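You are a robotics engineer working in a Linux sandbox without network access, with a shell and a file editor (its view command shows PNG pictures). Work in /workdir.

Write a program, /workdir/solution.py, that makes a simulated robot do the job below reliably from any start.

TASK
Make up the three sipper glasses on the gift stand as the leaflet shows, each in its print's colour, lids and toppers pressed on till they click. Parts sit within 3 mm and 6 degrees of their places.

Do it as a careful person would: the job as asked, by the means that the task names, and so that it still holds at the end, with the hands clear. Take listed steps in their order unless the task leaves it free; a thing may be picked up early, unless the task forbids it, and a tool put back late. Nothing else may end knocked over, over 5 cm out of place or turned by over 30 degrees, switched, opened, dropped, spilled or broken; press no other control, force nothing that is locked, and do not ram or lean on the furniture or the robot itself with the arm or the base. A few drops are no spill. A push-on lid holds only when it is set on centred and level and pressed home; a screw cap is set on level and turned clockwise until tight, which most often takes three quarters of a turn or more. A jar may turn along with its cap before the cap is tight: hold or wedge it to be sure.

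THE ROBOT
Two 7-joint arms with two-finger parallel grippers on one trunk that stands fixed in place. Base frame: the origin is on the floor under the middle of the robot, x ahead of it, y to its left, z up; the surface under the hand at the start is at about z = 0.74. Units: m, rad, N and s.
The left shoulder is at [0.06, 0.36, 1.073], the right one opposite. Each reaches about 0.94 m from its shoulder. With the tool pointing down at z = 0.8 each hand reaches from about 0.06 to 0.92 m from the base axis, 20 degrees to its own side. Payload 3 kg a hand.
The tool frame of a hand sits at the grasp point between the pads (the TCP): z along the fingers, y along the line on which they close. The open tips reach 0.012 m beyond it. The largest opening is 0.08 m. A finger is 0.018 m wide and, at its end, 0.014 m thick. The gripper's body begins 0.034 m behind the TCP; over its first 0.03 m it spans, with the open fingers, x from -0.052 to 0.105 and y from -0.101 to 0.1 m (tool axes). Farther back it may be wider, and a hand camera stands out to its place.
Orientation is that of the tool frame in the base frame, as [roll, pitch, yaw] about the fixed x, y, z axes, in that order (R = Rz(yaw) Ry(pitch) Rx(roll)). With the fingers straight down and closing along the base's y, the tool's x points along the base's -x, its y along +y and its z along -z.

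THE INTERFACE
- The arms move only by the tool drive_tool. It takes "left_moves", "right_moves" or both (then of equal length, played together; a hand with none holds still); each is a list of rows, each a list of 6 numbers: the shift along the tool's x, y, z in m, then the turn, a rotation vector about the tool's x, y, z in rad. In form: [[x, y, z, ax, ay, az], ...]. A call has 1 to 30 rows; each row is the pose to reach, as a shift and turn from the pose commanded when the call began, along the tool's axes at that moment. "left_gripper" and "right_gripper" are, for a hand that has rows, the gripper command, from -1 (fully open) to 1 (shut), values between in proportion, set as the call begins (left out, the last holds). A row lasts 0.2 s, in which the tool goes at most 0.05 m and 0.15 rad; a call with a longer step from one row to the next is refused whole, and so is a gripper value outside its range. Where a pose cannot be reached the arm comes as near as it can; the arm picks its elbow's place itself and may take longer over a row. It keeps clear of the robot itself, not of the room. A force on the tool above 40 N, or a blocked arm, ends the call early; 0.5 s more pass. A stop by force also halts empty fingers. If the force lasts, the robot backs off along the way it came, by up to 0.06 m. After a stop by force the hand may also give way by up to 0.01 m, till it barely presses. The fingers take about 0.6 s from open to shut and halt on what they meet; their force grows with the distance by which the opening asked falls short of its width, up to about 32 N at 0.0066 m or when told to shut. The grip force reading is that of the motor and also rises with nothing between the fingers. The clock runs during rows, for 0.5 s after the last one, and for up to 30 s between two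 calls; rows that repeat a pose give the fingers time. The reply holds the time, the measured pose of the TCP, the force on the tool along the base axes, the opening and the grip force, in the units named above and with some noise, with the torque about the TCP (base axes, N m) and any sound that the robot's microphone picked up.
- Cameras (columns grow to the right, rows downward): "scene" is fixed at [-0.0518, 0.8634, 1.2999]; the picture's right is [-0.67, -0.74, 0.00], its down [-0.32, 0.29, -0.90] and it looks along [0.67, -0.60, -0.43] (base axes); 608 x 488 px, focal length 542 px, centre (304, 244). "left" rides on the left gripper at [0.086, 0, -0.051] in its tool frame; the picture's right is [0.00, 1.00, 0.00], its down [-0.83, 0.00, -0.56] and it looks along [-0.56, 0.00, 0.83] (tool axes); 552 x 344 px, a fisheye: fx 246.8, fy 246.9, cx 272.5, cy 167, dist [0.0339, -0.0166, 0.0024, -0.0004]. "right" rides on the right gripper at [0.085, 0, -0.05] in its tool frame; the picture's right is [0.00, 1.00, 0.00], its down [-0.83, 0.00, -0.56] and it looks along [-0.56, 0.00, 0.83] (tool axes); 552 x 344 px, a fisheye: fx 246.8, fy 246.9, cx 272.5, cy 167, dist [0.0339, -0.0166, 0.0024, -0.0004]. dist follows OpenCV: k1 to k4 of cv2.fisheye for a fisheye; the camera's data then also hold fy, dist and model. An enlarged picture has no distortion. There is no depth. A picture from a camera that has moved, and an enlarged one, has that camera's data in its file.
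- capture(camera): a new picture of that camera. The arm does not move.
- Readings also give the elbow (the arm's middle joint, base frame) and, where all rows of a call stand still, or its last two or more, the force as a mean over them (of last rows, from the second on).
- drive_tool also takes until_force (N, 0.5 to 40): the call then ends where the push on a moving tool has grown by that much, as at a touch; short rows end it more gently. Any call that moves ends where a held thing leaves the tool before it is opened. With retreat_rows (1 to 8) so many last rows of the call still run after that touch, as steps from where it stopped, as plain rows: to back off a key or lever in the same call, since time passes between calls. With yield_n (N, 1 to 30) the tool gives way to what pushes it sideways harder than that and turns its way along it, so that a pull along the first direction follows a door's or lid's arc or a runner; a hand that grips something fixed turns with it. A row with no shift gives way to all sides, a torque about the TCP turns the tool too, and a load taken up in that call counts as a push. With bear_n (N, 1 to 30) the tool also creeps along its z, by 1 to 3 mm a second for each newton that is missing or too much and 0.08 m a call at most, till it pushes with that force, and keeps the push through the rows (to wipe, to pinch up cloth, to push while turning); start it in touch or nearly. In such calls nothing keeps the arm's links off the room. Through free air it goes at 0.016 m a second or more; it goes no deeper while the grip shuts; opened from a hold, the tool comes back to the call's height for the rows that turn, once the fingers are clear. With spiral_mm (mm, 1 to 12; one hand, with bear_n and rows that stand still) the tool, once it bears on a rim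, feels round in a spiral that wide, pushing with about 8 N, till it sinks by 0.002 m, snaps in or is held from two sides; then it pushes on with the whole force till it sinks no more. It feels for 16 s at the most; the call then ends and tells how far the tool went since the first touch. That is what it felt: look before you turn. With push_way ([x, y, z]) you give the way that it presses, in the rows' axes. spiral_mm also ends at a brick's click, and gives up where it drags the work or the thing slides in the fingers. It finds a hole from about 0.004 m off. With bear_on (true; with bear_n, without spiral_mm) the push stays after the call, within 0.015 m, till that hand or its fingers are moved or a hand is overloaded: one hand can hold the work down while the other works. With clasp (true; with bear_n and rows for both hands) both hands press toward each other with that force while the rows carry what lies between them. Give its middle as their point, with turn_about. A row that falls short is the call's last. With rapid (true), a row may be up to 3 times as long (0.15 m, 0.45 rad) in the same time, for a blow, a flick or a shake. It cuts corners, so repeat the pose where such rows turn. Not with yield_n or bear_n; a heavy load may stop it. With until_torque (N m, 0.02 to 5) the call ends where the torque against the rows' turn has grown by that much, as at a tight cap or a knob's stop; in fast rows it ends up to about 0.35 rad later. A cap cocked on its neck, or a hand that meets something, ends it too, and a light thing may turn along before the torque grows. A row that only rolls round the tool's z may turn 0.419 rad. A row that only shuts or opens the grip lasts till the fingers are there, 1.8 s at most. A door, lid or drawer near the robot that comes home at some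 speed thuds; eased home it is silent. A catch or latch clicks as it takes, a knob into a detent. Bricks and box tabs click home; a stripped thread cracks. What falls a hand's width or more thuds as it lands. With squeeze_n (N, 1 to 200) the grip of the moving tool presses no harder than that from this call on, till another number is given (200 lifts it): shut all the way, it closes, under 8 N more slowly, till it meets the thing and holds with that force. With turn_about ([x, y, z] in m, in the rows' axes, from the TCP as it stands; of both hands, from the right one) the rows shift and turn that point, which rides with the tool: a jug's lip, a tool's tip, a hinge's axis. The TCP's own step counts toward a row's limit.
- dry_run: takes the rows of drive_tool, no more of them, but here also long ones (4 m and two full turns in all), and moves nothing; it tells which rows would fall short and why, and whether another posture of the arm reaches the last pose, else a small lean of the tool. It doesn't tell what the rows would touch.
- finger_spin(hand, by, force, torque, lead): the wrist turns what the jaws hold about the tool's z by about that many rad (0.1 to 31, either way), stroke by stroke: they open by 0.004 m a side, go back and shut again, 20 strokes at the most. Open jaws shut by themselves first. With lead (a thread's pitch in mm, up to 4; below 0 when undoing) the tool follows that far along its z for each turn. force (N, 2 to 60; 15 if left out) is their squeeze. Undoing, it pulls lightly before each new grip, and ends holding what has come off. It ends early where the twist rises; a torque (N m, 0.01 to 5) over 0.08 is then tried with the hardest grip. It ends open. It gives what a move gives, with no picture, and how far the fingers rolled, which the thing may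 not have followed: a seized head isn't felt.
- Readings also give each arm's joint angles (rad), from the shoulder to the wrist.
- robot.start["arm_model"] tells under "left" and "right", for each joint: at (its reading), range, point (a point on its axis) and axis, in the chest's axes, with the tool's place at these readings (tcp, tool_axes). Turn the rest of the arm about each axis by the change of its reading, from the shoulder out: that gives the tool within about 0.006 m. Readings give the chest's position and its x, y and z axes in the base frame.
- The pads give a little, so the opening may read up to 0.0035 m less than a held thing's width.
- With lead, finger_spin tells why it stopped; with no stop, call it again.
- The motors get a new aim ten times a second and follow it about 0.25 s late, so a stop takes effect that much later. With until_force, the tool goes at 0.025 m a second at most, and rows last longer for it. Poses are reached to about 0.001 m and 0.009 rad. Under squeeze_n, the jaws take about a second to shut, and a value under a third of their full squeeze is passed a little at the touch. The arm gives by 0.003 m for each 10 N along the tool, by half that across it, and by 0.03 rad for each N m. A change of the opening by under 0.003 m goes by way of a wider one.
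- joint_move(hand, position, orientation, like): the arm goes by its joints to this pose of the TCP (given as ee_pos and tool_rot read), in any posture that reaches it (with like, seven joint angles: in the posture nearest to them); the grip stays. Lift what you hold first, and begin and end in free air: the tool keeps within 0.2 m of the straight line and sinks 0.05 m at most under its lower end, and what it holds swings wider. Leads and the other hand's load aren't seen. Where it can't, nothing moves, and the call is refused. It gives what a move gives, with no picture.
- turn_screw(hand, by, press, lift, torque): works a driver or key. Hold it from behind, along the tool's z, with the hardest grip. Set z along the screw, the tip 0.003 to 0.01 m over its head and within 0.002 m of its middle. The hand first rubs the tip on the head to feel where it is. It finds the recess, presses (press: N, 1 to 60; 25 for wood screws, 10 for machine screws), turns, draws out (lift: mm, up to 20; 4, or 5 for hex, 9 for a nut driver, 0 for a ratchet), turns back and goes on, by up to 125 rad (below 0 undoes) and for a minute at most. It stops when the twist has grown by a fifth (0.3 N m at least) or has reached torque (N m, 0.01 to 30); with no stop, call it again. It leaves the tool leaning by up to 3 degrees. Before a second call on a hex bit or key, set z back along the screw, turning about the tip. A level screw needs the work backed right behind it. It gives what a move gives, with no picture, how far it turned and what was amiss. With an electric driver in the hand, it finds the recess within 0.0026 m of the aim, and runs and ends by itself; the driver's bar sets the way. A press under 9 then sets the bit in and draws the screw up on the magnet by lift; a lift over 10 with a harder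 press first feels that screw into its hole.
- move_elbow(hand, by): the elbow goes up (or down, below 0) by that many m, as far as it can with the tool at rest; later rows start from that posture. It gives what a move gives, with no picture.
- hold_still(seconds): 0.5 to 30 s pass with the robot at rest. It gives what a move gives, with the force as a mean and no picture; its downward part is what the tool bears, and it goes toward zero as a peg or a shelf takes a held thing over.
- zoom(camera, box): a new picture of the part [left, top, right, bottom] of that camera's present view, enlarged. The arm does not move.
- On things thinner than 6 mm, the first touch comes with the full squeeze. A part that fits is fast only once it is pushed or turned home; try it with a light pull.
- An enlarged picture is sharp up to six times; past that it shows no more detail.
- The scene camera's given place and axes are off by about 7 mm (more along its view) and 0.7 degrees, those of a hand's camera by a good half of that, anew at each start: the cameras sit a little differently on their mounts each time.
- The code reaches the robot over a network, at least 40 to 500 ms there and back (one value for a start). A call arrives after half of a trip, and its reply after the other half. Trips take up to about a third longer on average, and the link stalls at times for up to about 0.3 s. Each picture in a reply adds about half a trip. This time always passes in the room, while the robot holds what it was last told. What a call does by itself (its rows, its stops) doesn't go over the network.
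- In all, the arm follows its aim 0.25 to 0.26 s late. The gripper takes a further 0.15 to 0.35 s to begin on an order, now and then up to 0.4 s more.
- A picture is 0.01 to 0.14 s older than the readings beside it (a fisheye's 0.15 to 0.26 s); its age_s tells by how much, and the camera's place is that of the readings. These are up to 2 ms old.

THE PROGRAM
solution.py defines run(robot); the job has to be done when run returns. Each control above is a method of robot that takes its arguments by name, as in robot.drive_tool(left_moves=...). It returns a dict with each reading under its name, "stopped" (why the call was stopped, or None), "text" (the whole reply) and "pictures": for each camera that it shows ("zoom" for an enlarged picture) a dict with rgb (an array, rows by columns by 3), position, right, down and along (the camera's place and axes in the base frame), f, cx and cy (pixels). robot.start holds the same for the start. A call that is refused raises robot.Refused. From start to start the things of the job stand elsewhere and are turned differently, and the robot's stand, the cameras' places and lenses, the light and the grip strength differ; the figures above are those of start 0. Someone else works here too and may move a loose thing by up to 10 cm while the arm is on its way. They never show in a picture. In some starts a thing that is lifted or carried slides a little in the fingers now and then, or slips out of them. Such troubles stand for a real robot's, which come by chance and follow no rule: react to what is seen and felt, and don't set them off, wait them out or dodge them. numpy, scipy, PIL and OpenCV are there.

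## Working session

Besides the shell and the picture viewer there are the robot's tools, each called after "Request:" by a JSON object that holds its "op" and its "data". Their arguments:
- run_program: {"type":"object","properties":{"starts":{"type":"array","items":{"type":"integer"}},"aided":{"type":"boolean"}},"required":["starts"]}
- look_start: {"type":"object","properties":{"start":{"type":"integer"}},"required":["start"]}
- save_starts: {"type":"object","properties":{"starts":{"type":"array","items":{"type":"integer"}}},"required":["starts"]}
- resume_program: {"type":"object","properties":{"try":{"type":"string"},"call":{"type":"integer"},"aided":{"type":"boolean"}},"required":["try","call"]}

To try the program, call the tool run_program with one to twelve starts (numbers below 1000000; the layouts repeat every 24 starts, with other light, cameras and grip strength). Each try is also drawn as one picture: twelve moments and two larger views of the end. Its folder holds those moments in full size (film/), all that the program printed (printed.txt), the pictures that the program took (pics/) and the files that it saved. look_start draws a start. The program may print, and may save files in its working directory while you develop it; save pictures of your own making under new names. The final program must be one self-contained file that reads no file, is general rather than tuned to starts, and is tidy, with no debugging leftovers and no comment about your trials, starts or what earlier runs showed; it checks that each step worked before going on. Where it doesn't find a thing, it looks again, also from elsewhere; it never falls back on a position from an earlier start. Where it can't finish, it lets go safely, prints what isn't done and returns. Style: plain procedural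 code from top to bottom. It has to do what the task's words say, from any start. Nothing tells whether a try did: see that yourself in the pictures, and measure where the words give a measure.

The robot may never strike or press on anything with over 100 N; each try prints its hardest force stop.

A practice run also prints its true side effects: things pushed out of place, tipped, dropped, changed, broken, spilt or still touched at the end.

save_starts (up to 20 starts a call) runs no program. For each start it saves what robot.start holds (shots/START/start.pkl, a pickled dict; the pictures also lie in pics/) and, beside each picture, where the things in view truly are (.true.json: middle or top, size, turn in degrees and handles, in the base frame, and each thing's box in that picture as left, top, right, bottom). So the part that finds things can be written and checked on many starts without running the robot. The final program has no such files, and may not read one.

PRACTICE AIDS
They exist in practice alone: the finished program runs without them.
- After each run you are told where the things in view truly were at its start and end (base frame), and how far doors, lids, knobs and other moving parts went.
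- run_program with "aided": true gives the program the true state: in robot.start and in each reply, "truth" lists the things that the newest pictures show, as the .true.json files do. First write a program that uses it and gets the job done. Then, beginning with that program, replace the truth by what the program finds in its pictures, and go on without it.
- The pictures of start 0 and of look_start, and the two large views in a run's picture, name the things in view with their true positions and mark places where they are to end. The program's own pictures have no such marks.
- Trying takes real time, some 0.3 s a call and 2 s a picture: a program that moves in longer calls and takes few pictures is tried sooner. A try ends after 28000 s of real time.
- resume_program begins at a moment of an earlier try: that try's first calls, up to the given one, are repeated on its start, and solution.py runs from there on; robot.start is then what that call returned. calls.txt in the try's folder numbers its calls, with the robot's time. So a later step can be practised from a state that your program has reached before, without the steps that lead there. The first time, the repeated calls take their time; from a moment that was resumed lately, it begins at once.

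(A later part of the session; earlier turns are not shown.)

```bash
cd /workdir && cat dev/p2* dev/p3*
```

```text
# ------------------------------------------------------------------ the parts

TABLE = 0.74
MAT = 0.749
COLOURS = ("purple", "pink", "yellow")
HUES = {"purple": (240, 300), "pink": (305, 355), "yellow": (28, 65), "wood": (15, 55), "teal": (150, 215)}


def tubes(*rows):
    """A shape made of upright tubes (x, y, inner radius, outer radius, bottom, top), given in mm."""
    return np.array(rows, float) / 1000


BAND = 0.048  # the height of a straw's white band over its middle
POCKETS = {"purple": -0.082, "pink": 0.0, "yellow": 0.082}
PETALS = [(9.2 * np.cos(a), 9.2 * np.sin(a), 0, 4.4, 1.7, 8.4) for a in np.arange(6) * np.pi / 3]
SHAPES = {
    "stand": tubes(*[(1000 * x, 0, *size) for x in POCKETS.values()
                     for size in ((29.6, 34, -1.3, 6.6), (0, 29.6, -2, 0))]),
    "boot": tubes((0, 0, 25.6, 28.7, -10.8, 10.5), (0, 0, 0, 25.6, -10.8, -8.5)),
    "glass": tubes((0, 0, 23.2, 24.9, -36.5, 43), (0, 0, 0, 24.7, -43, -36.5)),
    "lid": tubes((0, 0, 4.6, 26.5, -2, 8.9), (0, 0, 4.6, 22, -9, -2)),
    "straw": tubes((0, 0, 2.9, 4.05, -66, 45.4), (0, 0, 2.9, 4.25, 45.4, 50.5), (0, 0, 2.9, 4.05, 50.5, 65.4)),
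    "topper": tubes((0, 0, 4.3, 8, -9, 1.7), (0, 0, 0, 9.2, 1.7, 8.4), (0, 0, 0, 4.3, 8.4, 9), *PETALS),
    "holder": tubes((0, 0, 4.6, 12, -15, 15)),
}


def thing(kind, colour, p, R=np.eye(3)):
    return dict(kind=kind, colour=colour, p=np.array(p, float), R=R)


def flipped(part):
    return dict(part, R=part["R"] @ turn([np.pi, 0, 0]))


def half_height(kind):
    return SHAPES[kind][:, 5].max() / 2 - SHAPES[kind][:, 4].min() / 2


def radius(kind):
    shape = SHAPES[kind]
    return (np.hypot(shape[:, 0], shape[:, 1]) + shape[:, 3]).max()


def tilt(part):
    return angle(part["R"][:, 2], UP)


def circle(n):
    a = np.arange(n) * 2 * np.pi / n
    return np.c_[np.cos(a), np.sin(a), np.zeros(n)]


def inside(kind, points):
    shape = SHAPES[kind]
    r, z = np.linalg.norm(points[:, None, :2] - shape[:, :2], axis=-1), points[:, 2:]
    return ((r >= shape[:, 2]) & (r <= shape[:, 3]) & (z >= shape[:, 4]) & (z <= shape[:, 5])).any(-1)


@functools.lru_cache(None)
def rims(kind):
    """Points on the round edges of a shape, and the edges' directions there."""
    points, outward = [], []
    for x, y, inner, outer, bottom, top in SHAPES[kind]:
        for r in (inner, outer)[int(inner == 0):]:
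            ring = circle(int(4000 * r) + 24)
            points += [[x, y, z] + r * ring for z in (bottom, top)]
            outward += [ring, ring]
    points, outward = np.vstack(points), np.vstack(outward)
    solid = sum(inside(kind, points + a * outward + b * UP) for a in (-5e-5, 5e-5) for b in (-5e-5, 5e-5))
    return points[solid % 2 == 1], np.cross(UP, outward[solid % 2 == 1])


def hand_boxes(gap):
    """The hand as boxes in the tool frame, each with its range in x, y and z."""
    g = gap * 500
    finger = [(-9, 9, g, g + 14.5, -6, 12), (-10, 10, g + 8, g + 22, -16, -6), (-11, 11, g + 12, g + 27, -34, -16)]
    other = [(a, b, -d, -c, e, f) for a, b, c, d, e, f in finger]
    body = [(-21, 21, -102, 102, -60, -34), (-29, 29, -102, 102, -150, -60), (-53, -29, -30, 30, -84, -46),
            (72, 106, -14, 14, -88, -53), (29, 80, -8, 8, -100, -70), (-45, 45, -45, 45, -260, -100)]
    return np.reshape(finger + other + body, (-1, 3, 2)) / 1000


# ------------------------------------------------------------------ fitting a shape to pictures

def develop(picture):
    """Add to a picture its colour masks and the strength of its sharp edges by direction."""
    soft = cv2.GaussianBlur(picture["rgb"].astype(np.float32) / 255, (0, 0), 0.9)
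    balanced = soft / state["white"][picture["hand"]]
    hue, saturation, value = cv2.split(cv2.cvtColor(balanced, cv2.COLOR_RGB2HSV))
    masks = {name: (hue > low) & (hue < high) & (saturation > 0.3) & (value > 0.04)
             for name, (low, high) in HUES.items()}
    masks["yellow"] &= balanced[..., 1] - balanced[..., 2] > 0.34 * balanced[..., 0]
    masks["wood"] &= ~masks["yellow"]
    light = cv2.GaussianBlur(soft.max(2), (0, 0), 6) + 0.06
    dx, dy = (cv2.Sobel(soft, cv2.CV_32F, i, 1 - i) / (8 * light[..., None]) for i in (1, 0))
    tensor = np.dstack([(dx * dx).sum(2), (dx * dy).sum(2), (dy * dy).sum(2)])
    steep = np.sqrt(tensor[..., 0] + tensor[..., 2]) + 1e-6
    sharp = np.maximum(steep - 0.8 * cv2.morphologyEx(steep, cv2.MORPH_OPEN, np.ones((7, 7))), 0)
    sharp /= 0.006 + 1.5 * np.median(steep) + 3.0 / picture["f"]
    picture.update(masks=masks, hue=hue, saturation=saturation, value=value, sharp=sharp, maps={},
                   clear=np.pad(np.ones(np.subtract(value.shape, 6), np.float32), 3),
                   edges=np.float32(tensor * ((sharp / steep) ** 2)[..., None]))
    return picture


def sample(image, pixels):
    flat = pixels.reshape(-1, 2).astype(np.float32)
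    padded = np.zeros((len(flat) // 512 * 512 + 512, 2), np.float32)
    padded[:len(flat)] = flat
    values = cv2.remap(np.asarray(image, np.float32), padded.reshape(-1, 512, 2), None, cv2.INTER_LINEAR)
    return values.reshape(len(padded), -1)[:len(flat)].reshape(pixels.shape[:-1] + image.shape[2:])


def edge_strength(edges, nx, ny):
    """How strong the edges are that run across this normal."""
    across = edges[..., 0] * nx * nx + 2 * edges[..., 1] * nx * ny + edges[..., 2] * ny * ny
    along = edges[..., 0] + edges[..., 2] - across
    return np.sqrt(np.maximum(across - 2 * along, 0))


def trust(strength):
    return 1 - 1.5 / (strength * np.sqrt(strength) + 1.5)


def pixel_size(picture, p):
    place, axes = camera(picture)
    return max((p - place) @ axes[:, 2], 0.02) / picture["f"]


def behind_hand(picture, points):
    """Which points the hand's own fingers and body hide from its camera."""
    p, R = picture["pose"]
    eye = (camera(picture)[0] - p) @ R
    way = ((points - p) @ R - eye)[:, None, :] + 1e-9
    boxes = hand_boxes(picture["gap"] + 0.0005)[:7]
    near, far = (boxes[..., 0] - 0.0007 - eye) / way, (boxes[..., 1] + 0.0007 - eye) / way
    enter, leave = np.minimum(near, far).max(-1), np.maximum(near, far).min(-1)
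    return ((enter < leave) & (enter < 1) & (leave > 0)).any(-1)


def behind(picture, part, points, skin=0.00012):
    """Which points the part, less a skin, hides from the camera."""
    shape = SHAPES[part["kind"]]
    way = ((camera(picture)[0] - points) @ part["R"])[:, None, :] + 1e-9
    points = (points - part["p"]) @ part["R"]
    start, flat = points[:, None, :2] - shape[:, :2], way[..., :2]
    t0, t1 = ((z - points[:, 2:]) / way[..., 2] for z in (shape[:, 4] + skin, shape[:, 5] - skin))
    first, last = np.maximum(np.minimum(t0, t1), 0), np.minimum(np.maximum(t0, t1), 1)
    nearest = np.clip(-(start * flat).sum(-1) / (flat * flat).sum(-1), first, np.maximum(first, last))
    a, b, c = (np.linalg.norm(start + t[..., None] * flat, axis=-1) for t in (first, nearest, last))
    return ((first < last) & (b < shape[:, 3] - skin) & (np.maximum(a, c) > shape[:, 2] + skin)).any(-1)


def outline(picture, part, others=()):
    """The part's edges that the picture can show: points, pixels and normals in the picture."""
    p, R = part["p"], part["R"]
    eye = (camera(picture)[0] - p) @ R
    points, tangents = ([column] for column in rims(part["kind"]))
    for x, y, _, r, bottom, top in SHAPES[part["kind"]]:
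        toward = eye[:2] - [x, y]
        heights = np.linspace(bottom, top, int(60 * np.sqrt(top - bottom) + 100 * (top - bottom)) + 2)[1:-1]
        for sign in (1, -1) if np.hypot(*toward) > r else ():
            a = heading(toward) + sign * np.arccos(r / np.hypot(*toward))
            points.append([x + r * np.cos(a), y + r * np.sin(a), 0] + heights[:, None] * UP)
            tangents.append(np.tile(UP, (len(heights), 1)))
    points, tangents = p + np.vstack(points) @ R.T, np.vstack(tangents) @ R.T
    shown = sample(picture["clear"], project(picture, points)) > 0.99
    shown[shown] = ~behind(picture, part, points[shown])
    shown[shown] = ~behind_hand(picture, points[shown])
    for other in others:
        shown[shown] = ~behind(picture, other, points[shown], -0.0005)
    pixels = project(picture, points[shown])
    along = unit(project(picture, points[shown] + 1e-4 * tangents[shown]) - pixels)
    return points[shown], pixels, along @ [[0, 1], [-1, 0]]


def edge_maps(picture, cell):
    """The picture's edges in eight directions, blurred, in cells of so many pixels."""
    if cell not in picture["maps"]:
        edges = cv2.blur(picture["edges"], (cell, cell))[::cell, ::cell] * np.float32(cell)
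        picture["maps"][cell] = np.array([
            cv2.GaussianBlur(trust(edge_strength(edges, float(np.cos(a)), float(np.sin(a)))), (0, 0), 1)
            for a in np.arange(8) * np.pi / 8])
    return picture["maps"][cell]


def slide(pictures, part, shifts, others=()):
    """The part, moved by that one of the shifts which lays most of its outline on edges."""
    total, count = np.zeros(len(shifts)), 10
    for picture in pictures:
        points, _, normals = (column[::2] for column in outline(picture, part, others))
        cell = int(np.clip(0.0009 / pixel_size(picture, part["p"]), 1, 8))
        maps = edge_maps(picture, cell)
        place, axes = camera(picture)
        q = np.float32((points - place) @ axes).T[:, None] + np.float32(shifts @ axes).T[..., None]
        u, v = (np.clip(q[i] / q[2] * (picture["f"] / cell) + picture[middle] / cell + 0.5, 0, maps.shape[2 - i] - 1)
                .astype(np.int32) for i, middle in enumerate(("cx", "cy")))
        direction = np.round(heading(normals.T) * 8 / np.pi).astype(np.int32) % 8
        total += maps.take((direction * maps.shape[1] + v) * maps.shape[2] + u).sum(1)
        count += len(points)
    return dict(part, p=part["p"] + shifts[total.argmax()], score=total.max() / count)


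def grid(reach, step=0.002):
    steps = step * np.arange(-round(reach / step), round(reach / step) + 1)
    return np.array([(x, y, 0) for x in steps for y in steps if np.hypot(x, y) <= reach + step / 2])


def cube(reach, step):
    return np.vstack([grid(reach, step) + UP * z for z in step * np.arange(-2, 3)])


def edge_offsets(picture, part, others, window):
    """For each outline point the distance (m) to the edge nearby, its weight and its change with the pose."""
    points, pixels, normals = outline(picture, part, others)
    size = pixel_size(picture, part["p"])
    width = max(window / size, 1.2)
    steps = np.linspace(-2 * width, 2 * width, 2 * int(np.clip(3 * width, 5, 30)) + 1)
    edges = sample(picture["edges"], pixels[:, None] + steps[:, None] * normals[:, None])
    strength = edge_strength(edges, normals[:, :1], normals[:, 1:])
    peak = (strength[:, 1:-1] >= strength[:, :-2]) & (strength[:, 1:-1] > strength[:, 2:])
    merit = peak * trust(strength[:, 1:-1]) * np.exp(-0.5 * (steps[1:-1] / width) ** 2)
    rows, best = np.arange(len(points)), merit.argmax(1)
    a, b, c = (strength[rows, best + i] for i in range(3))
    offset = steps[best + 1] + (steps[1] - steps[0]) * np.clip((a - c) / (2 * (a - 2 * b + c) - 1e-9), -0.5, 0.5)
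    slope = np.stack([((project(picture, points + 1e-4 * e) - pixels) * normals).sum(1) for e in np.eye(3)], 1)
    slope *= size / 1e-4
    return offset * size, merit[rows, best], np.c_[slope, np.cross(points - part["p"], slope)]


def fit(pictures, part, doubt, others=(), frame=np.eye(3), windows=(1.5, 1.2, 1, 0.7, 0.5, 0.35, 0.3, 0.3)):
    """Pull a part onto the pictures' edges; its score is the share of its outline that lies on them.

    doubt: how far the given pose may be off along (mm) and about (degrees) the frame's axes.
    """
    both = np.kron(np.eye(2), frame)
    prior = both @ np.diag(np.r_[np.divide(doubt[:3], 1000), np.radians(doubt[3:])] ** -2.0) @ both.T
    start = part
    for window in np.divide(windows, 1000):
        found = [edge_offsets(picture, part, others, window) for picture in pictures]
        offset, weight, slope = (np.concatenate(column) for column in zip(*found))
        if len(offset) < 20:
            return dict(start, score=0.0)
        score = weight.mean()
        weight = weight / (0.0003 + window / 2) ** 2
        away = np.r_[part["p"] - start["p"], turn_vector(part["R"] @ start["R"].T)]
        step = np.linalg.solve(slope.T @ (slope * weight[:, None]) + prior,
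                               slope.T @ (weight * offset) - prior @ away)
        part = dict(part, p=part["p"] + step[:3], R=turn(step[3:]) @ part["R"], score=score)
    return part


def colour_agreement(pictures, part, others):
    """How well the part's colour fills its outline and ends there."""
    agreed = [[False]]
    for picture in pictures:
        _, pixels, normals = outline(picture, part, others)
        step = normals * max(0.0012 / pixel_size(picture, part["p"]), 2)
        beside = np.vstack([pixels + step, pixels - step])
        place = camera(picture)[0]
        far = place + rays(picture, beside) * (np.linalg.norm(part["p"] - place) + 0.08)
        covered = behind(picture, part, far)
        judged = ~behind_hand(picture, far)
        for other in others:
            judged &= covered | ~behind(picture, other, far, -0.001)
        agreed.append(((sample(picture["masks"][part["colour"]], beside) > 0.5) == covered)[judged])
    return np.concatenate(agreed).mean()


def straw_paint(pictures, straw, height, others):
    """How much of a straw's colour shows at this height on its axis; a half where that can't be seen."""
    axis, painted = straw["R"][:, 2], [[0.5]]
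    for picture in pictures:
        place = camera(picture)[0]
        facing = unit(np.cross(axis, np.cross(place - straw["p"], axis)))
        points = straw["p"] + radius("straw") * facing + (height + np.linspace(-0.0015, 0.0015, 9))[:, None] * axis
        shown = (sample(picture["clear"], project(picture, points)) > 0.99) & ~behind_hand(picture, points)
        for other in others:
            beyond = 0.15 * (other["colour"] == straw["colour"] and other["kind"] not in ("glass", "holder"))
            shown &= ~behind(picture, other, points + beyond * unit(points - place), -0.001)
        painted.append(sample(picture["masks"][straw["colour"]], project(picture, points))[shown])
    return np.concatenate(painted).mean()


def edges_explained(pictures, part, others):
    """The share of the edges on the part's surface that its outline accounts for."""
    explained, total = 0.0, 1e-6
    for picture in pictures:
        pixels = np.int32(outline(picture, part, others)[1] + 0.5)
        if len(pixels) > 2:
            left, top, width, height = cv2.boundingRect(pixels)
            strong = trust(picture["sharp"][top:top + height, left:left + width] / 2) ** 2
            within, drawn = np.zeros((2, height, width), np.uint8)
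            cv2.fillConvexPoly(within, cv2.convexHull(pixels - [left, top]), 1)
            drawn[pixels[:, 1] - top, pixels[:, 0] - left] = 1
            reach = 1.6 + 0.0006 / pixel_size(picture, part["p"])
            near = cv2.distanceTransform(1 - drawn, cv2.DIST_L2, 3) < reach
< truncated lines 300-306 >
...oubt, others=(), frame=np.eye(3), tries=3):
    """Slide every guess over the pictures, fit the most promising ones and give the best."""
    def judged(part):
        if part["kind"] == "glass" or not part["colour"]:
            return part
        score = part["score"] * colour_agreement(pictures, part, others) * edges_explained(pictures, part, others)
        runs_on = part["kind"] == "straw" and straw_paint(pictures, part, -half_height("straw") - 0.006, others) > 0.7
        return dict(part, score=score / 2 if runs_on else score)

    slid = sorted((slide(pictures, guess, shifts, others) for guess in guesses), key=by_score)
    slid = sorted(map(judged, slid[:8 * tries]), key=by_score)
    return min((judged(fit(pictures, guess, doubt, others, frame)) for guess in slid[:tries]), key=by_score)


def by_score(part):
    return -part["score"]
# ------------------------------------------------------------------ finding the things

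HINT = 0.12     # the least score that is worth a closer look
FOUND = 0.3     # the least score that counts as a sighting
SURE = {"boot": 0.6, "glass": 0.65, "lid": 0.65, "straw": 0.4, "topper": 0.52}
CORNERS = list(itertools.product((0, 1), repeat=3))
CELL = 0.004
CELLS = np.dstack(np.meshgrid(np.arange(0.15, 1.2, CELL), np.arange(-0.75, 0.9, CELL), [MAT], indexing="ij"))
STAND_HEIGHT = 0.752
TABLE_DEPTH = 0.69


@functools.lru_cache(None)
def resting_turns(kind):
    """The ways a part may rest: upright, propped on an edge, on its side or upside down."""
    tilts = {"topper": (0, 18, 72, 90, 162, 180), "glass": (0, 90), "straw": (90,)}
    rolls = range(0, 60, 15) if kind == "topper" else (0,)
    turns = []
    for lean in np.radians(tilts.get(kind, (0, 10, 22, 90, 160, 180))):
        count = int(np.sin(lean) * (60 if kind in ("glass", "straw") else 24)) + 1
        turns += [turn(UP * way) @ turn([0, lean, 0]) @ turn(UP * np.radians(roll))
                  for way in np.arange(count) * 2 * np.pi / count for roll in rolls[::1 + (count > 12)]]
    return turns


def drop(kind, R):
    """How far a part reaches below its middle."""
    return -(rims(kind)[0] @ R[2]).min()


@functools.lru_cache(None)
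def skin_points(kind):
    """Points about 5 mm apart on the outside of a shape."""
    points = []
    for x, y, inner, outer, bottom, top in SHAPES[kind]:
        rings = [(outer, z) for z in np.linspace(bottom, top, int((top - bottom) / 0.006) + 2)]
        rings += [(r, z) for r in np.arange(inner, outer - 0.003, 0.007) for z in (bottom, top)]
        points += [[x, y, z] + r * circle(int(1200 * r) + 4) for r, z in rings]
    if kind == "stand":
        points += [list(itertools.product(np.linspace(-0.125, 0.125, 36), np.linspace(-0.046, 0.046, 14), [-0.001]))]
    return np.vstack(points)


def surface(part):
    return part["p"] + skin_points(part["kind"]) @ part["R"].T


def hand_corners(pose, gap):
    return pose[0] + hand_boxes(gap)[:, [0, 1, 2], CORNERS] @ pose[1].T


def on_table(p, margin=0.0):
    near, far, right, left = state["table"]
    return ((p[..., 0] > near + margin) & (p[..., 0] < far - margin)
            & (p[..., 1] > right + margin) & (p[..., 1] < left - margin))


def cover(picture, points, grow):
    """The pixels that the hull of the points covers."""
    place, axes = camera(picture)
    points = points[(points - place) @ axes[:, 2] > 0.02]
    mask = np.zeros(picture["rgb"].shape[:2], np.uint8)
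    if len(points):
        hull = cv2.convexHull(np.int32(np.clip(project(picture, points), -20000, 20000)))
        cv2.fillConvexPoly(mask, hull, 1)
        cv2.polylines(mask, [hull], True, 1, 1 + int(2 * grow / pixel_size(picture, points.mean(0))))
    return mask > 0


def unexplained(picture, known, grow=0.002):
    """The pixels that show neither the hand, the leaflet nor a known thing."""
    if "free" not in picture:
        picture["free"] = ~np.any([cover(picture, box, 0.001)
                                   for box in hand_corners(picture["pose"], picture["gap"])[:7]], 0)
    free = picture["free"] & ~cover(picture, state["leaflet"], 0.004)
    for part in known:
        free &= ~cover(picture, surface(part), grow)
    return free


def overhead(pictures, layer, known=(), height=MAT):
    """A map of the table: for each cell, the mean of that layer of the pictures that show it."""
    total = np.zeros(CELLS.shape[:2] + (2,), np.float32)
    for picture in pictures:
        free = unexplained(picture, known)
        total += sample(np.dstack([layer(picture) * free, free]), project(picture, CELLS + UP * (height - MAT)))
    return total[..., 0] / np.maximum(total[..., 1], 0.5)


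def find_table(pictures):
    """The near, far, right and left edge of the table, where its light top meets the dark floor."""
    def light(picture):
        grey = picture["value"] * (picture["saturation"] < 0.2)
        return (grey > 0.5 * np.percentile(grey, 90)) | picture["masks"]["teal"]

    top = overhead(pictures, light)
    xs, ys = CELLS[:, 0, 0], CELLS[0, :, 1]
    rise = ndimage.gaussian_filter1d(top[:, abs(ys - 0.05) < 0.45].mean(1), 2, order=1)
    near = xs[(rise * (xs < 0.65)).argmax()]
    rise = ndimage.gaussian_filter1d(top[abs(xs - near - 0.2) < 0.18].mean(0), 2, order=1)
    return near, near + TABLE_DEPTH, ys[(rise * (ys < -0.33)).argmax()], ys[(rise * (ys > 0.43)).argmin()]


def triangulate(pictures):
    """Points in space, from details that two of the pictures share."""
    details = []
    for picture in pictures:
        spots, looks = cv2.SIFT_create(600).detectAndCompute(cv2.cvtColor(picture["rgb"], cv2.COLOR_RGB2GRAY), None)
        if len(spots) > 1:
            details.append((camera(picture)[0], rays(picture, [spot.pt for spot in spots]), looks))
    points = [np.zeros((0, 3))]
    for (a, rays_a, looks_a), (b, rays_b, looks_b) in itertools.combinations(details, 2):
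        pairs = np.array([(m.queryIdx, m.trainIdx) for m in cv2.BFMatcher(crossCheck=True).match(looks_a, looks_b)])
        u, v = rays_a[pairs[:, 0]], rays_b[pairs[:, 1]]
        normal = np.cross(u, v)
        spread = (normal ** 2).sum(1) + 1e-12
        distance = (np.cross(b - a, v) * normal).sum(1) / spread
        points.append((a + u * distance[:, None])[(abs(unit(normal) @ (b - a)) < 0.002) & (spread > 0.02)])
    return np.vstack(points)


def find_leaflet(pictures):
    """Points on the leaflet, a tent card 0.42 m wide whose printed side leans back by 30 degrees."""
    points = triangulate(pictures)
    points = points[(points[:, 2] > TABLE + 0.025) & (points[:, 2] < TABLE + 0.26) & on_table(points)]
    printed, axes = points[:0], None
    for yaw in np.radians(np.arange(-45, 45, 0.5)):
        trial = turn(UP * yaw) @ turn([0, np.radians(30), 0])
        depth = points @ trial[:, 0]
        level = abs(depth[:, None] - depth) < 0.003
        if len(points) and level.sum(1).max() > len(printed):
            printed, axes = points[level[level.sum(1).argmax()]], trial
    if len(printed) < 10:
        return np.zeros((0, 3))
    _, across, slant = axes.T
    foot = printed.mean(0) + slant * (TABLE - printed[:, 2].mean()) / slant[2]
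    low, high = np.percentile((printed - foot) @ across, [5, 95])
    middles = np.arange(min(high - 0.21, 0), max(low + 0.21, 0.001), 0.001)
    lines = middles[:, None] + [-0.21, -0.202, -0.101, 0, 0.101, 0.202, 0.21]
    ruled = foot + lines[..., None, None] * across + np.linspace(0.01, 0.13, 30)[:, None] * slant
    ink = sum(sample(trust(cv2.blur(picture["sharp"], (3, 3))), project(picture, ruled)) for picture in pictures)
    foot = foot + middles[ink.sum((1, 2)).argmax()] * across
    front = np.array([foot + a * across + b * slant
                      for a in np.linspace(-0.21, 0.21, 36) for b in np.linspace(0, 0.29, 25)])
    back = front + 2 * (0.29 - (front - foot) @ slant)[:, None] * slant * [1, 1, 0]
    return np.vstack([front, back[::2]])


def edges_on_table(picture):
    pixels = np.dstack(np.meshgrid(*map(np.arange, picture["clear"].shape[::-1])))
    return trust(picture["sharp"]) * picture["clear"] * on_table(at_height(picture, pixels, TABLE), 0.008)


def find_mats(pictures, known):
    """A map of the cells that the two mats cover, from the rectangles of their rims."""
    lines = overhead(pictures, lambda picture: cv2.blur(edges_on_table(picture), (5, 5)), known)
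    mats = np.zeros_like(lines)
    for _ in range(2):
        matches = []
        for width, yaw in itertools.product((0.188, 0.204), range(-10, 11)):
            corners = cv2.boxPoints(((40, 40), (width / CELL, 0.262 / CELL), yaw))
            rim = cv2.polylines(np.zeros((81, 81), np.float32), [np.int32(corners * 8)], True, 1, shift=3)
            _, vote, _, middle = cv2.minMaxLoc(cv2.filter2D(lines * (1 - mats), -1, rim / rim.sum()))
            matches.append((vote, corners - 40 + middle))
        vote, corners = max(matches, key=lambda match: match[0])
        if vote > 0.2:
            cv2.fillConvexPoly(mats, np.int32(corners * 8), 1, shift=3)
    return cv2.dilate(mats, np.ones((3, 3)))


def ground(points):
    """The height of the table or mat under the points."""
    return np.where(sample(state["mats"], (points[..., 1::-1] - CELLS[0, 0, 1::-1]) / CELL) > 0.5, MAT, TABLE)


def find_stand(pictures):
    """The stand, as a wooden board with a purple, a pink and a yellow place in a row."""
    maps = {name: overhead(pictures, lambda picture: picture["masks"][name]) for name in COLOURS + ("wood",)}
    marks = [("wood", x, y) for x in np.linspace(-0.115, 0.115, 9) for y in (-0.038, 0.038)]
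    marks += [(colour, POCKETS[colour] + x, y) for colour in COLOURS for x, y, _ in 0.016 * circle(6)]
    middles = np.argwhere((cv2.blur(maps["wood"], (25, 25)) > 0.15) & on_table(CELLS))
    yaws = np.radians(np.arange(0, 360, 3))
    votes = np.zeros((len(yaws), len(middles)))
    for row, yaw in zip(votes, yaws):
        for name, x, y in marks:
            row += sample(maps[name], (middles + turn(UP * yaw)[:2, :2] @ [x, y] / CELL)[:, ::-1]) / len(marks)
    if votes.size == 0 or votes.max() < 0.45:
        return None
    i, j = np.unravel_index(votes.argmax(), votes.shape)
    p = np.r_[CELLS[tuple(middles[j])][:2], STAND_HEIGHT]
    guesses = [thing("stand", None, p, turn(UP * (yaws[i] + a))) for a in np.radians(np.arange(-6, 7, 1.5))]
    views = sorted(pictures, key=lambda picture: -in_view(picture, guesses[0]))[:2]
    return best_match(views, guesses, grid(0.01, 0.001), [3, 3, 0.1, 0.01, 0.01, 2])


def peaks(density, blur, least):
    """The places on the table where a blurred map is highest, the best one first."""
    density = cv2.GaussianBlur(density, (0, 0), blur / CELL)
    top = (density == ndimage.maximum_filter(density, 7)) & (density > least) & on_table(CELLS)
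    return CELLS[top][np.argsort(-density[top])][:8]


def guesses_for(pictures, kind, colour, known):
    """Groups of poses to try, one group for each place where the pictures hint at such a part."""
    def paint(picture):
        return picture["masks"][colour]

    alike = [part for part in known if part["colour"] == colour or part["kind"] == "stand"]
    groups = []
    if kind == "glass":
        places = peaks(overhead(pictures, edges_on_table, known, MAT + 0.015), 0.014, 0.06)
    elif kind == "straw":
        column = sum(overhead(pictures, paint, alike, MAT + z) for z in np.linspace(0.035, 0.105, 6)) / 6
        groups = [[thing(kind, colour, p + UP * half_height(kind))] for p in peaks(column, 0.002, 0.25)]
        places = peaks(overhead(pictures, paint, alike), 0.035, 0.035)
    else:
        places = peaks(overhead(pictures, paint, alike, MAT + 0.007), radius(kind) / 2, 0.45)
    return groups + [[thing(kind, colour, np.r_[p[:2], (TABLE + MAT) / 2 + drop(kind, R)], R)
                      for R in resting_turns(kind)] for p in places]


def blanked(picture, mask):
    """A copy of the picture in which the masked pixels count as hidden."""
    clear = picture["clear"] * ~mask
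    return dict(picture, clear=clear, edges=picture["edges"] * clear[..., None], maps={})


def in_view(picture, part):
    """The share of the part that lies within the picture and clear of the hand."""
    points = surface(part)[::7]
    return (sample(picture["clear"], project(picture, points)) * ~behind_hand(picture, points)).mean()


def views_of(pictures, part):
    """Up to three pictures of one hand that show the part well."""
    shares = [(in_view(picture, part) - 20 * pixel_size(picture, part["p"]), i) for i, picture in enumerate(pictures)]
    good = [pictures[i] for share, i in sorted(shares, reverse=True) if share > 0.6 * max(shares)[0] > 0.1]
    return max(([picture for picture in good if picture["hand"] == hand][:3] for hand in HANDS), key=len)


def around(part, known):
    return [other for other in known if other is not part and np.linalg.norm(other["p"] - part["p"]) < 0.2]


def find(pictures, kind, colour, known):
    """Sightings of such a part that are none of the known things, the best one first."""
    if kind == "glass":
        pictures = [blanked(picture, ~unexplained(picture, known, 0.003)
                            | ndimage.binary_dilation(picture["masks"]["wood"], iterations=2)) for picture in pictures]
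    flat = grid(0.035, 0.0025) if kind == "glass" else grid(0.009, 0.0015)
    shifts = np.vstack([flat + UP * z for z in np.linspace(-0.5, 0.5, 3) * (MAT - TABLE)])
    doubt = [4, 4, 1, 1, 1, 1] if kind == "straw" else [4, 4, 2, 6, 6, 6]
    found = []
    for group in guesses_for(pictures, kind, colour, known):
        views = views_of(pictures, group[0])
        if views:
            part = best_match(views, group, shifts, doubt, around(group[0], known))
            found.append(dict(part, score=part["score"] * max(in_view(view, part) for view in views)))
    return sorted((part for part in found if part["score"] > HINT and on_table(part["p"])), key=by_score)


def print_marks(picture, glass):
    """How much fine print of each colour the picture shows on the band of the glass that is printed."""
    around = circle(392) @ glass["R"].T
    wall = glass["p"] + radius("glass") * around + np.arange(-0.011, 0.026, 0.0004)[:, None, None] * glass["R"][:, 2]
    facing = abs((unit(camera(picture)[0] - wall) * around).sum(-1)) > 0.2
    strokes = [np.uint8(line) for line in (np.ones((1, 13)), np.ones((13, 1)), np.eye(9), np.eye(9)[::-1])]
    marks = []
    for colour in COLOURS:
        low, high = HUES[colour]
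        tinted = np.clip(5 * picture["saturation"] - 0.4, 0, 1) * (picture["value"] > 0.08)
        ink, alike = (sample(tinted * (picture["hue"] > low - wider) * (picture["hue"] < high + wider),
                             project(picture, wall)) for wider in (0, 18))
        coarse = np.max([cv2.morphologyEx(alike, cv2.MORPH_OPEN, line) for line in strokes], 0)
        marks.append((np.maximum(ink - cv2.dilate(coarse, np.ones((3, 3))), 0) * facing).sum())
    return np.array(marks)
```

```bash
cd /workdir && cat dev/p4*
```

```text
# ------------------------------------------------------------------ planning the moves

# For each kind: the height on its axis where it is gripped, the band that the pads may touch, its width.
GRIPS = {"boot": (0.011, (-0.010, 0.0105), 0.0574), "glass": (0.029, (-0.036, 0.043), 0.0498),
         "lid": (0.0075, (-0.002, 0.0089), 0.053), "straw": (0.056, (-0.066, 0.065), 0.0081),
         "topper": (0.005, (0.0017, 0.0084), 0.026)}
# What each kind is set on, in the leaflet's order, and how deep a part goes into or over each of these.
SEATS = {"boot": "stand", "glass": "boot", "lid": "glass", "straw": "lid", "topper": "straw"}
DEPTHS = {"stand": 0.0066, "boot": 0.019, "glass": 0.007, "lid": 0.0904, "straw": 0.010, "holder": 0.030}
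PITCHES = sorted(range(-170, 181, 10), key=abs)
STAND = ("stand", None)
ORDER = list(itertools.product(SEATS, COLOURS))
FOREARM = np.array([[[0, 0.3], [-0.06, 0.06], [0, 0]]])  # the flat core of the forearm, from the wrist on
HIGH = 1.08    # at this height the hand clears all that is on the table
SPARE = 0.011  # how much wider than a part the fingers open


def others(*keys):
    return [part for key, part in state["things"].items() if key not in keys]


def obstacles(*keys):
    """Points on all that is known to stand on the table, these things left out."""
    return np.vstack([state["leaflet"]] + [surface(part) for part in others(*keys)])


def seated(key, below, support):
    """The part as it is to sit on that support."""
    kind, colour = key
    mouth = support["p"] + support["R"] @ [POCKETS[colour] * (kind == "boot"), 0, SHAPES[below[0]][:, 5].max()]
    middle = mouth + UP * (half_height(kind) - DEPTHS[below[0]])
    along = turn(UP * heading(state["things"][STAND]["R"][:, 0]))
    return dict(thing(kind, colour, middle, along), on=below, mouth=mouth)


def home(key):
    """The part as it is to sit in the finished set."""
    below = STAND if key[0] == "boot" else (SEATS[key[0]], key[1])
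    return seated(key, below, state["things"][below] if below in state["done"] | {STAND} else home(below))


def carried(pose, held):
    """A part that is given in the tool frame, in the base frame."""
    return dict(held, p=pose[0] + pose[1] @ held["p"], R=pose[1] @ held["R"])


def in_hand(pose, part):
    return dict(part, p=(part["p"] - pose[0]) @ pose[1], R=pose[1].T @ part["R"])


def box_distances(pose, boxes, points):
    q = np.float32((points - pose[0]) @ pose[1])
    q = q[((q > boxes[..., 0].min(0) - 0.09) & (q < boxes[..., 1].max(0) + 0.09)).all(1)][:, None]
    outside = np.maximum(np.maximum(np.float32(boxes[..., 0]) - q, q - np.float32(boxes[..., 1])), 0)
    return np.sqrt((outside * outside).sum(-1).min(0, initial=1))


def room(hand, pose, gap, points):
    """How far the fingers, and the rest of the hand and the forearm, stay from the points and the furniture."""
    distances = box_distances(pose, hand_boxes(gap), points)
    forearm = box_distances((wrist(hand, *pose), forearm_axes(hand, *pose)), FOREARM, points)[0] - 0.052
    corners = hand_corners(pose, gap)[6:].reshape(-1, 3)
    _, far, right, left = state["table"]
    return distances[:6].min(), min(distances[6:].min(), forearm, (corners[:, 2] - ground(corners)).min(),
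                                    far + 0.02 - corners[:, 0].max(), corners[:, 1].min() - right + 0.025,
                                    left + 0.12 - corners[:, 1].max())


def pose_cost(hand, pose, gap, points):
    """How awkward and tight a pose is; infinite where it is out of reach or hits something."""
    p, R = pose
    if R[2, 2] > -0.42 or not reaches(hand, p, R):
        return np.inf
    fingers, body = room(hand, pose, gap, points)
    if fingers < 0.0015 or body < 0.005:
        return np.inf
    return (3 * max(0, 1 - fingers / 0.008) + 3 * max(0, 1 - body / 0.025) + (angle(R[:, 2], -UP) / 50) ** 2
            + 0.15 * (wrist_turn(hand, p, R) + 0.3) ** 2 + 20 * max(0, stretch(hand, p, R) - 0.67)
            + 4 * max(0, -SIDE[hand] * p[1]) + 3 * sum(is_near(pose, tried, 0.02, 20) for tried in state["failed"]))


def cheapest(hand, options, bound=np.inf):
    """Of (cost, pose) pairs under the bound, the cheapest one that the arm can take."""
    ranked = sorted((option for option in options if option[0] < bound), key=lambda option: option[0])
    return next((option for option in ranked[:4] if can_take(hand, option[1])), (np.inf, None))


def grip_poses(hand, part, pitch):
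    """Tool poses that hold the part at this pitch to its axis, with the fingertips just clear of the ground."""
    height, band, width = GRIPS[part["kind"]]
    axis, petals = part["R"][:, 2], part["kind"] == "topper"
    frame = part["R"] if petals else turn(shortest_turn(UP, axis)) @ turn(UP * heading(axis))
    touched = part["p"] + np.linspace(*band, 40)[:, None] * axis
    foot = part["p"][2] - drop(part["kind"], part["R"])
    for yaw in range(0, 360, 30 if petals else 10):
        R = frame @ tool(np.radians(yaw), pitch)
        if R[2, 2] > -0.55 or abs(R[2, 1]) > 0.42:
            continue
        p = part["p"] + height * axis
        inward = R @ unit((shoulder(hand) - p) @ R * [1, 0, 1])
        p = p + inward * np.clip(1.2 * (stretch(hand, p, R) - ARM_REACH + 0.001), 0, 0.02)
        corners = hand_corners((p, R), width + SPARE)[:6]
        floor = foot + (foot < (TABLE + MAT) / 2) * (ground(corners) - TABLE)
        pose = raised((p, R), max(0, (floor + 0.0015 - corners[..., 2]).max()))
        x, _, z = ((touched - pose[0]) @ R).T
        purchase = np.minimum(0.009 - abs(x), 0.009 - abs(z - 0.003)).max()
        if purchase > 0.001:
            yield 500 * max(0, 0.005 - purchase) + 2 * abs(R[2, 1]) + 1.5 * (petals and yaw % 60 > 0), pose


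def put_poses(held, goal):
    """Tool poses that bring the held part to the goal's place and tilt."""
    axis = FINGERS_DOWN @ held["R"][:, 2]
    way = shortest_turn(UP, axis)
    base = turn(unit(way) * np.radians(tilt(goal)) - way) @ FINGERS_DOWN
    first = heading(goal["R"][:, 0]) - heading(base @ held["R"][:, 0])
    for yaw in range(0, 360, 60 if held["kind"] == "topper" and "on" in goal else 15):
        R = turn(UP * (first + np.radians(yaw))) @ base
        yield goal["p"] - R @ held["p"], R


def best_put(hand, held, goal, points, bound=np.inf):
    gap = GRIPS[held["kind"]][2] + SPARE
    floor = goal["p"][2] - drop(goal["kind"], goal["R"]) - 0.005
    return cheapest(hand, [(pose_cost(hand, pose, gap, points), pose) for pose in put_poses(held, goal)
                           if pose[1][2, 2] < -0.42 and hand_corners(pose, gap)[:6, :, 2].min() > floor], bound)


def rests(key, points):
    """Free places where the part can be set down for a better grip, each with what the detour costs."""
    kind, colour = key
    places = []
    for name, holder in state["things"].items():
        if kind == "straw" and name[0] == "holder" and all(
                np.linalg.norm((part["p"] - holder["p"])[:2]) > 0.018 for part in others(name)):
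            places.append((5, seated(key, name, holder)))
    spots = CELLS[::5, ::5][on_table(CELLS[::5, ::5], 0.06)]
    spots = spots[np.ptp(ground(spots[:, None] + 0.05 * circle(16)), axis=1) == 0]
    spots[:, 2] = ground(spots)
    tall = np.vstack([points[points[:, 2] > MAT + 0.03]] + [surface(home(("lid", name))) for name in COLOURS])
    free, wide = (KDTree(cloud[:, :2]).query(spots[:, :2])[0] - radius(kind) for cloud in (points, tall))
    target = home(key)["p"]
    merit = np.minimum(free, 0.04) + np.minimum(wide, 0.13) - 0.05 * np.linalg.norm(spots - target, axis=1)
    tilts = {"straw": [90], "glass": [0, 90], "topper": [0, 80, 95, 110, 180]}.get(kind, [0, 90, 180])
    for hands in (HANDS[:1], HANDS[1:], HANDS):
        good = (free > 0.012) & np.all([abs(np.linalg.norm((spots - shoulder(hand))[:, :2], axis=1) - 0.56) < 0.16
                                        for hand in hands], 0)
        if good.any() and any(np.linalg.norm(target - shoulder(hand)) < 0.88 for hand in hands):
            spot = spots[good][merit[good].argmax()]
            for R in (turn([0, np.radians(lean), 0]) for lean in tilts):
                lying = thing(kind, colour, spot + UP * drop(kind, R), R)
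                idle = tilt(lying) > max(45, tilt(state["things"][key]) - 45)
                places.append((5 + tilt(lying) / 15 + 8 * idle, lying))
    return places


def plans(key, early=False, hands=HANDS):
    """Ever better ways to move the part: a hand, a grip, and its place or a rest on the way there."""
    part, gap = state["things"][key], GRIPS[key[0]][2] + SPARE
    points = obstacles(key)
    goals = [(0, home(key))] * (not early) + rests(key, points)
    bound = np.inf
    for pitch, hand in itertools.product(PITCHES, hands):
        detours = [detour + (pitch / 17) ** 2 * ("on" in goal) for detour, goal in goals]
        cost, pose = cheapest(hand, [(cost + pose_cost(hand, pose, gap, points), pose)
                                     for cost, pose in grip_poses(hand, part, pitch)], bound - min(detours, default=0))
        for detour, (_, goal) in zip(detours, goals):
            if cost + detour < bound:
                put_cost, put = best_put(hand, in_hand(pose, part), goal, points, bound - cost - detour)
                if put:
                    bound = cost + detour + put_cost
                    yield dict(key=key, hand=hand, pose=pose, goal=goal, put=put)


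def plan(key, early, hands):
    return [None, *plans(key, early, hands)][-1]


def boxed_in(key):
    """Whether the part would be out of reach once those before it stand in their places."""
    now = state["things"]
    state["things"] = {**now, **{earlier: home(earlier) for earlier in ORDER[:ORDER.index(key)]}}
    job = next(plans(key), None)
    state["things"] = now
    return job is None


def is_free(hand, pose, gap, points, held=None, margin=0.015):
    """Whether the hand and what it holds keep this margin at the pose."""
    if held:
        skin = surface(held)
        if box_distances(pose, np.array([[skin.min(0), skin.max(0)]]).transpose(0, 2, 1), points)[0] < margin:
            return False
        if (pose[0] + skin @ pose[1].T)[:, 2].min() < MAT + margin:
            return False
    return pose[0][2] > MAT + 0.015 + margin and min(room(hand, pose, gap, points)) > margin


def lifted(hand, pose, gap, points, held=None, margin=0.015):
    """The pose, raised until it is free."""
    while pose[0][2] < 1.1 and not is_free(hand, pose, gap, points, held, margin):
        pose = raised(pose, 0.004)
    return pose


def travel(hand, goal, gap=None, held=None):
    """Up as far as needed, across and down to the goal. True on arrival."""
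    start = measured(hand)
    points = obstacles(held and (held["kind"], held["colour"]))
    inner = state["table"][2] + 0.11
    height = max(start[0][2], goal[0][2])
    while True:
        way = [within_reach(hand, np.r_[p[0], max(p[1], limit), height], R)
               for (p, R), limit in ((start, -1), (start, inner), (goal, inner), (goal, -1))]
        if height > HIGH or all(is_free(hand, within_reach(hand, *pose), max(gap or 0, finger_gap(hand)), points, held)
                                for pose in way[:1] + poses_through(hand, way, 0.015)):
            return move(hand, way, gap) and (is_near(way[-1], goal, 0.001, 1) or move(hand, [goal]))
        height += 0.012


def rise(hand):
    p, R = measured(hand)
    return [raised((p, R), np.clip(HIGH - p[2], 0, 0.1)), within_reach(hand, np.r_[p[:2], HIGH], R)]


def park(*hands):
    for hand in hands:
        pose = np.array([0.36, 0.38 * SIDE[hand], HIGH]), tool(0)
        if not is_near(measured(hand), pose, 0.02, 10):
            move(hand, rise(hand) + [pose])


def other_hand(hand):
    return HANDS[hand == HANDS[0]]
```

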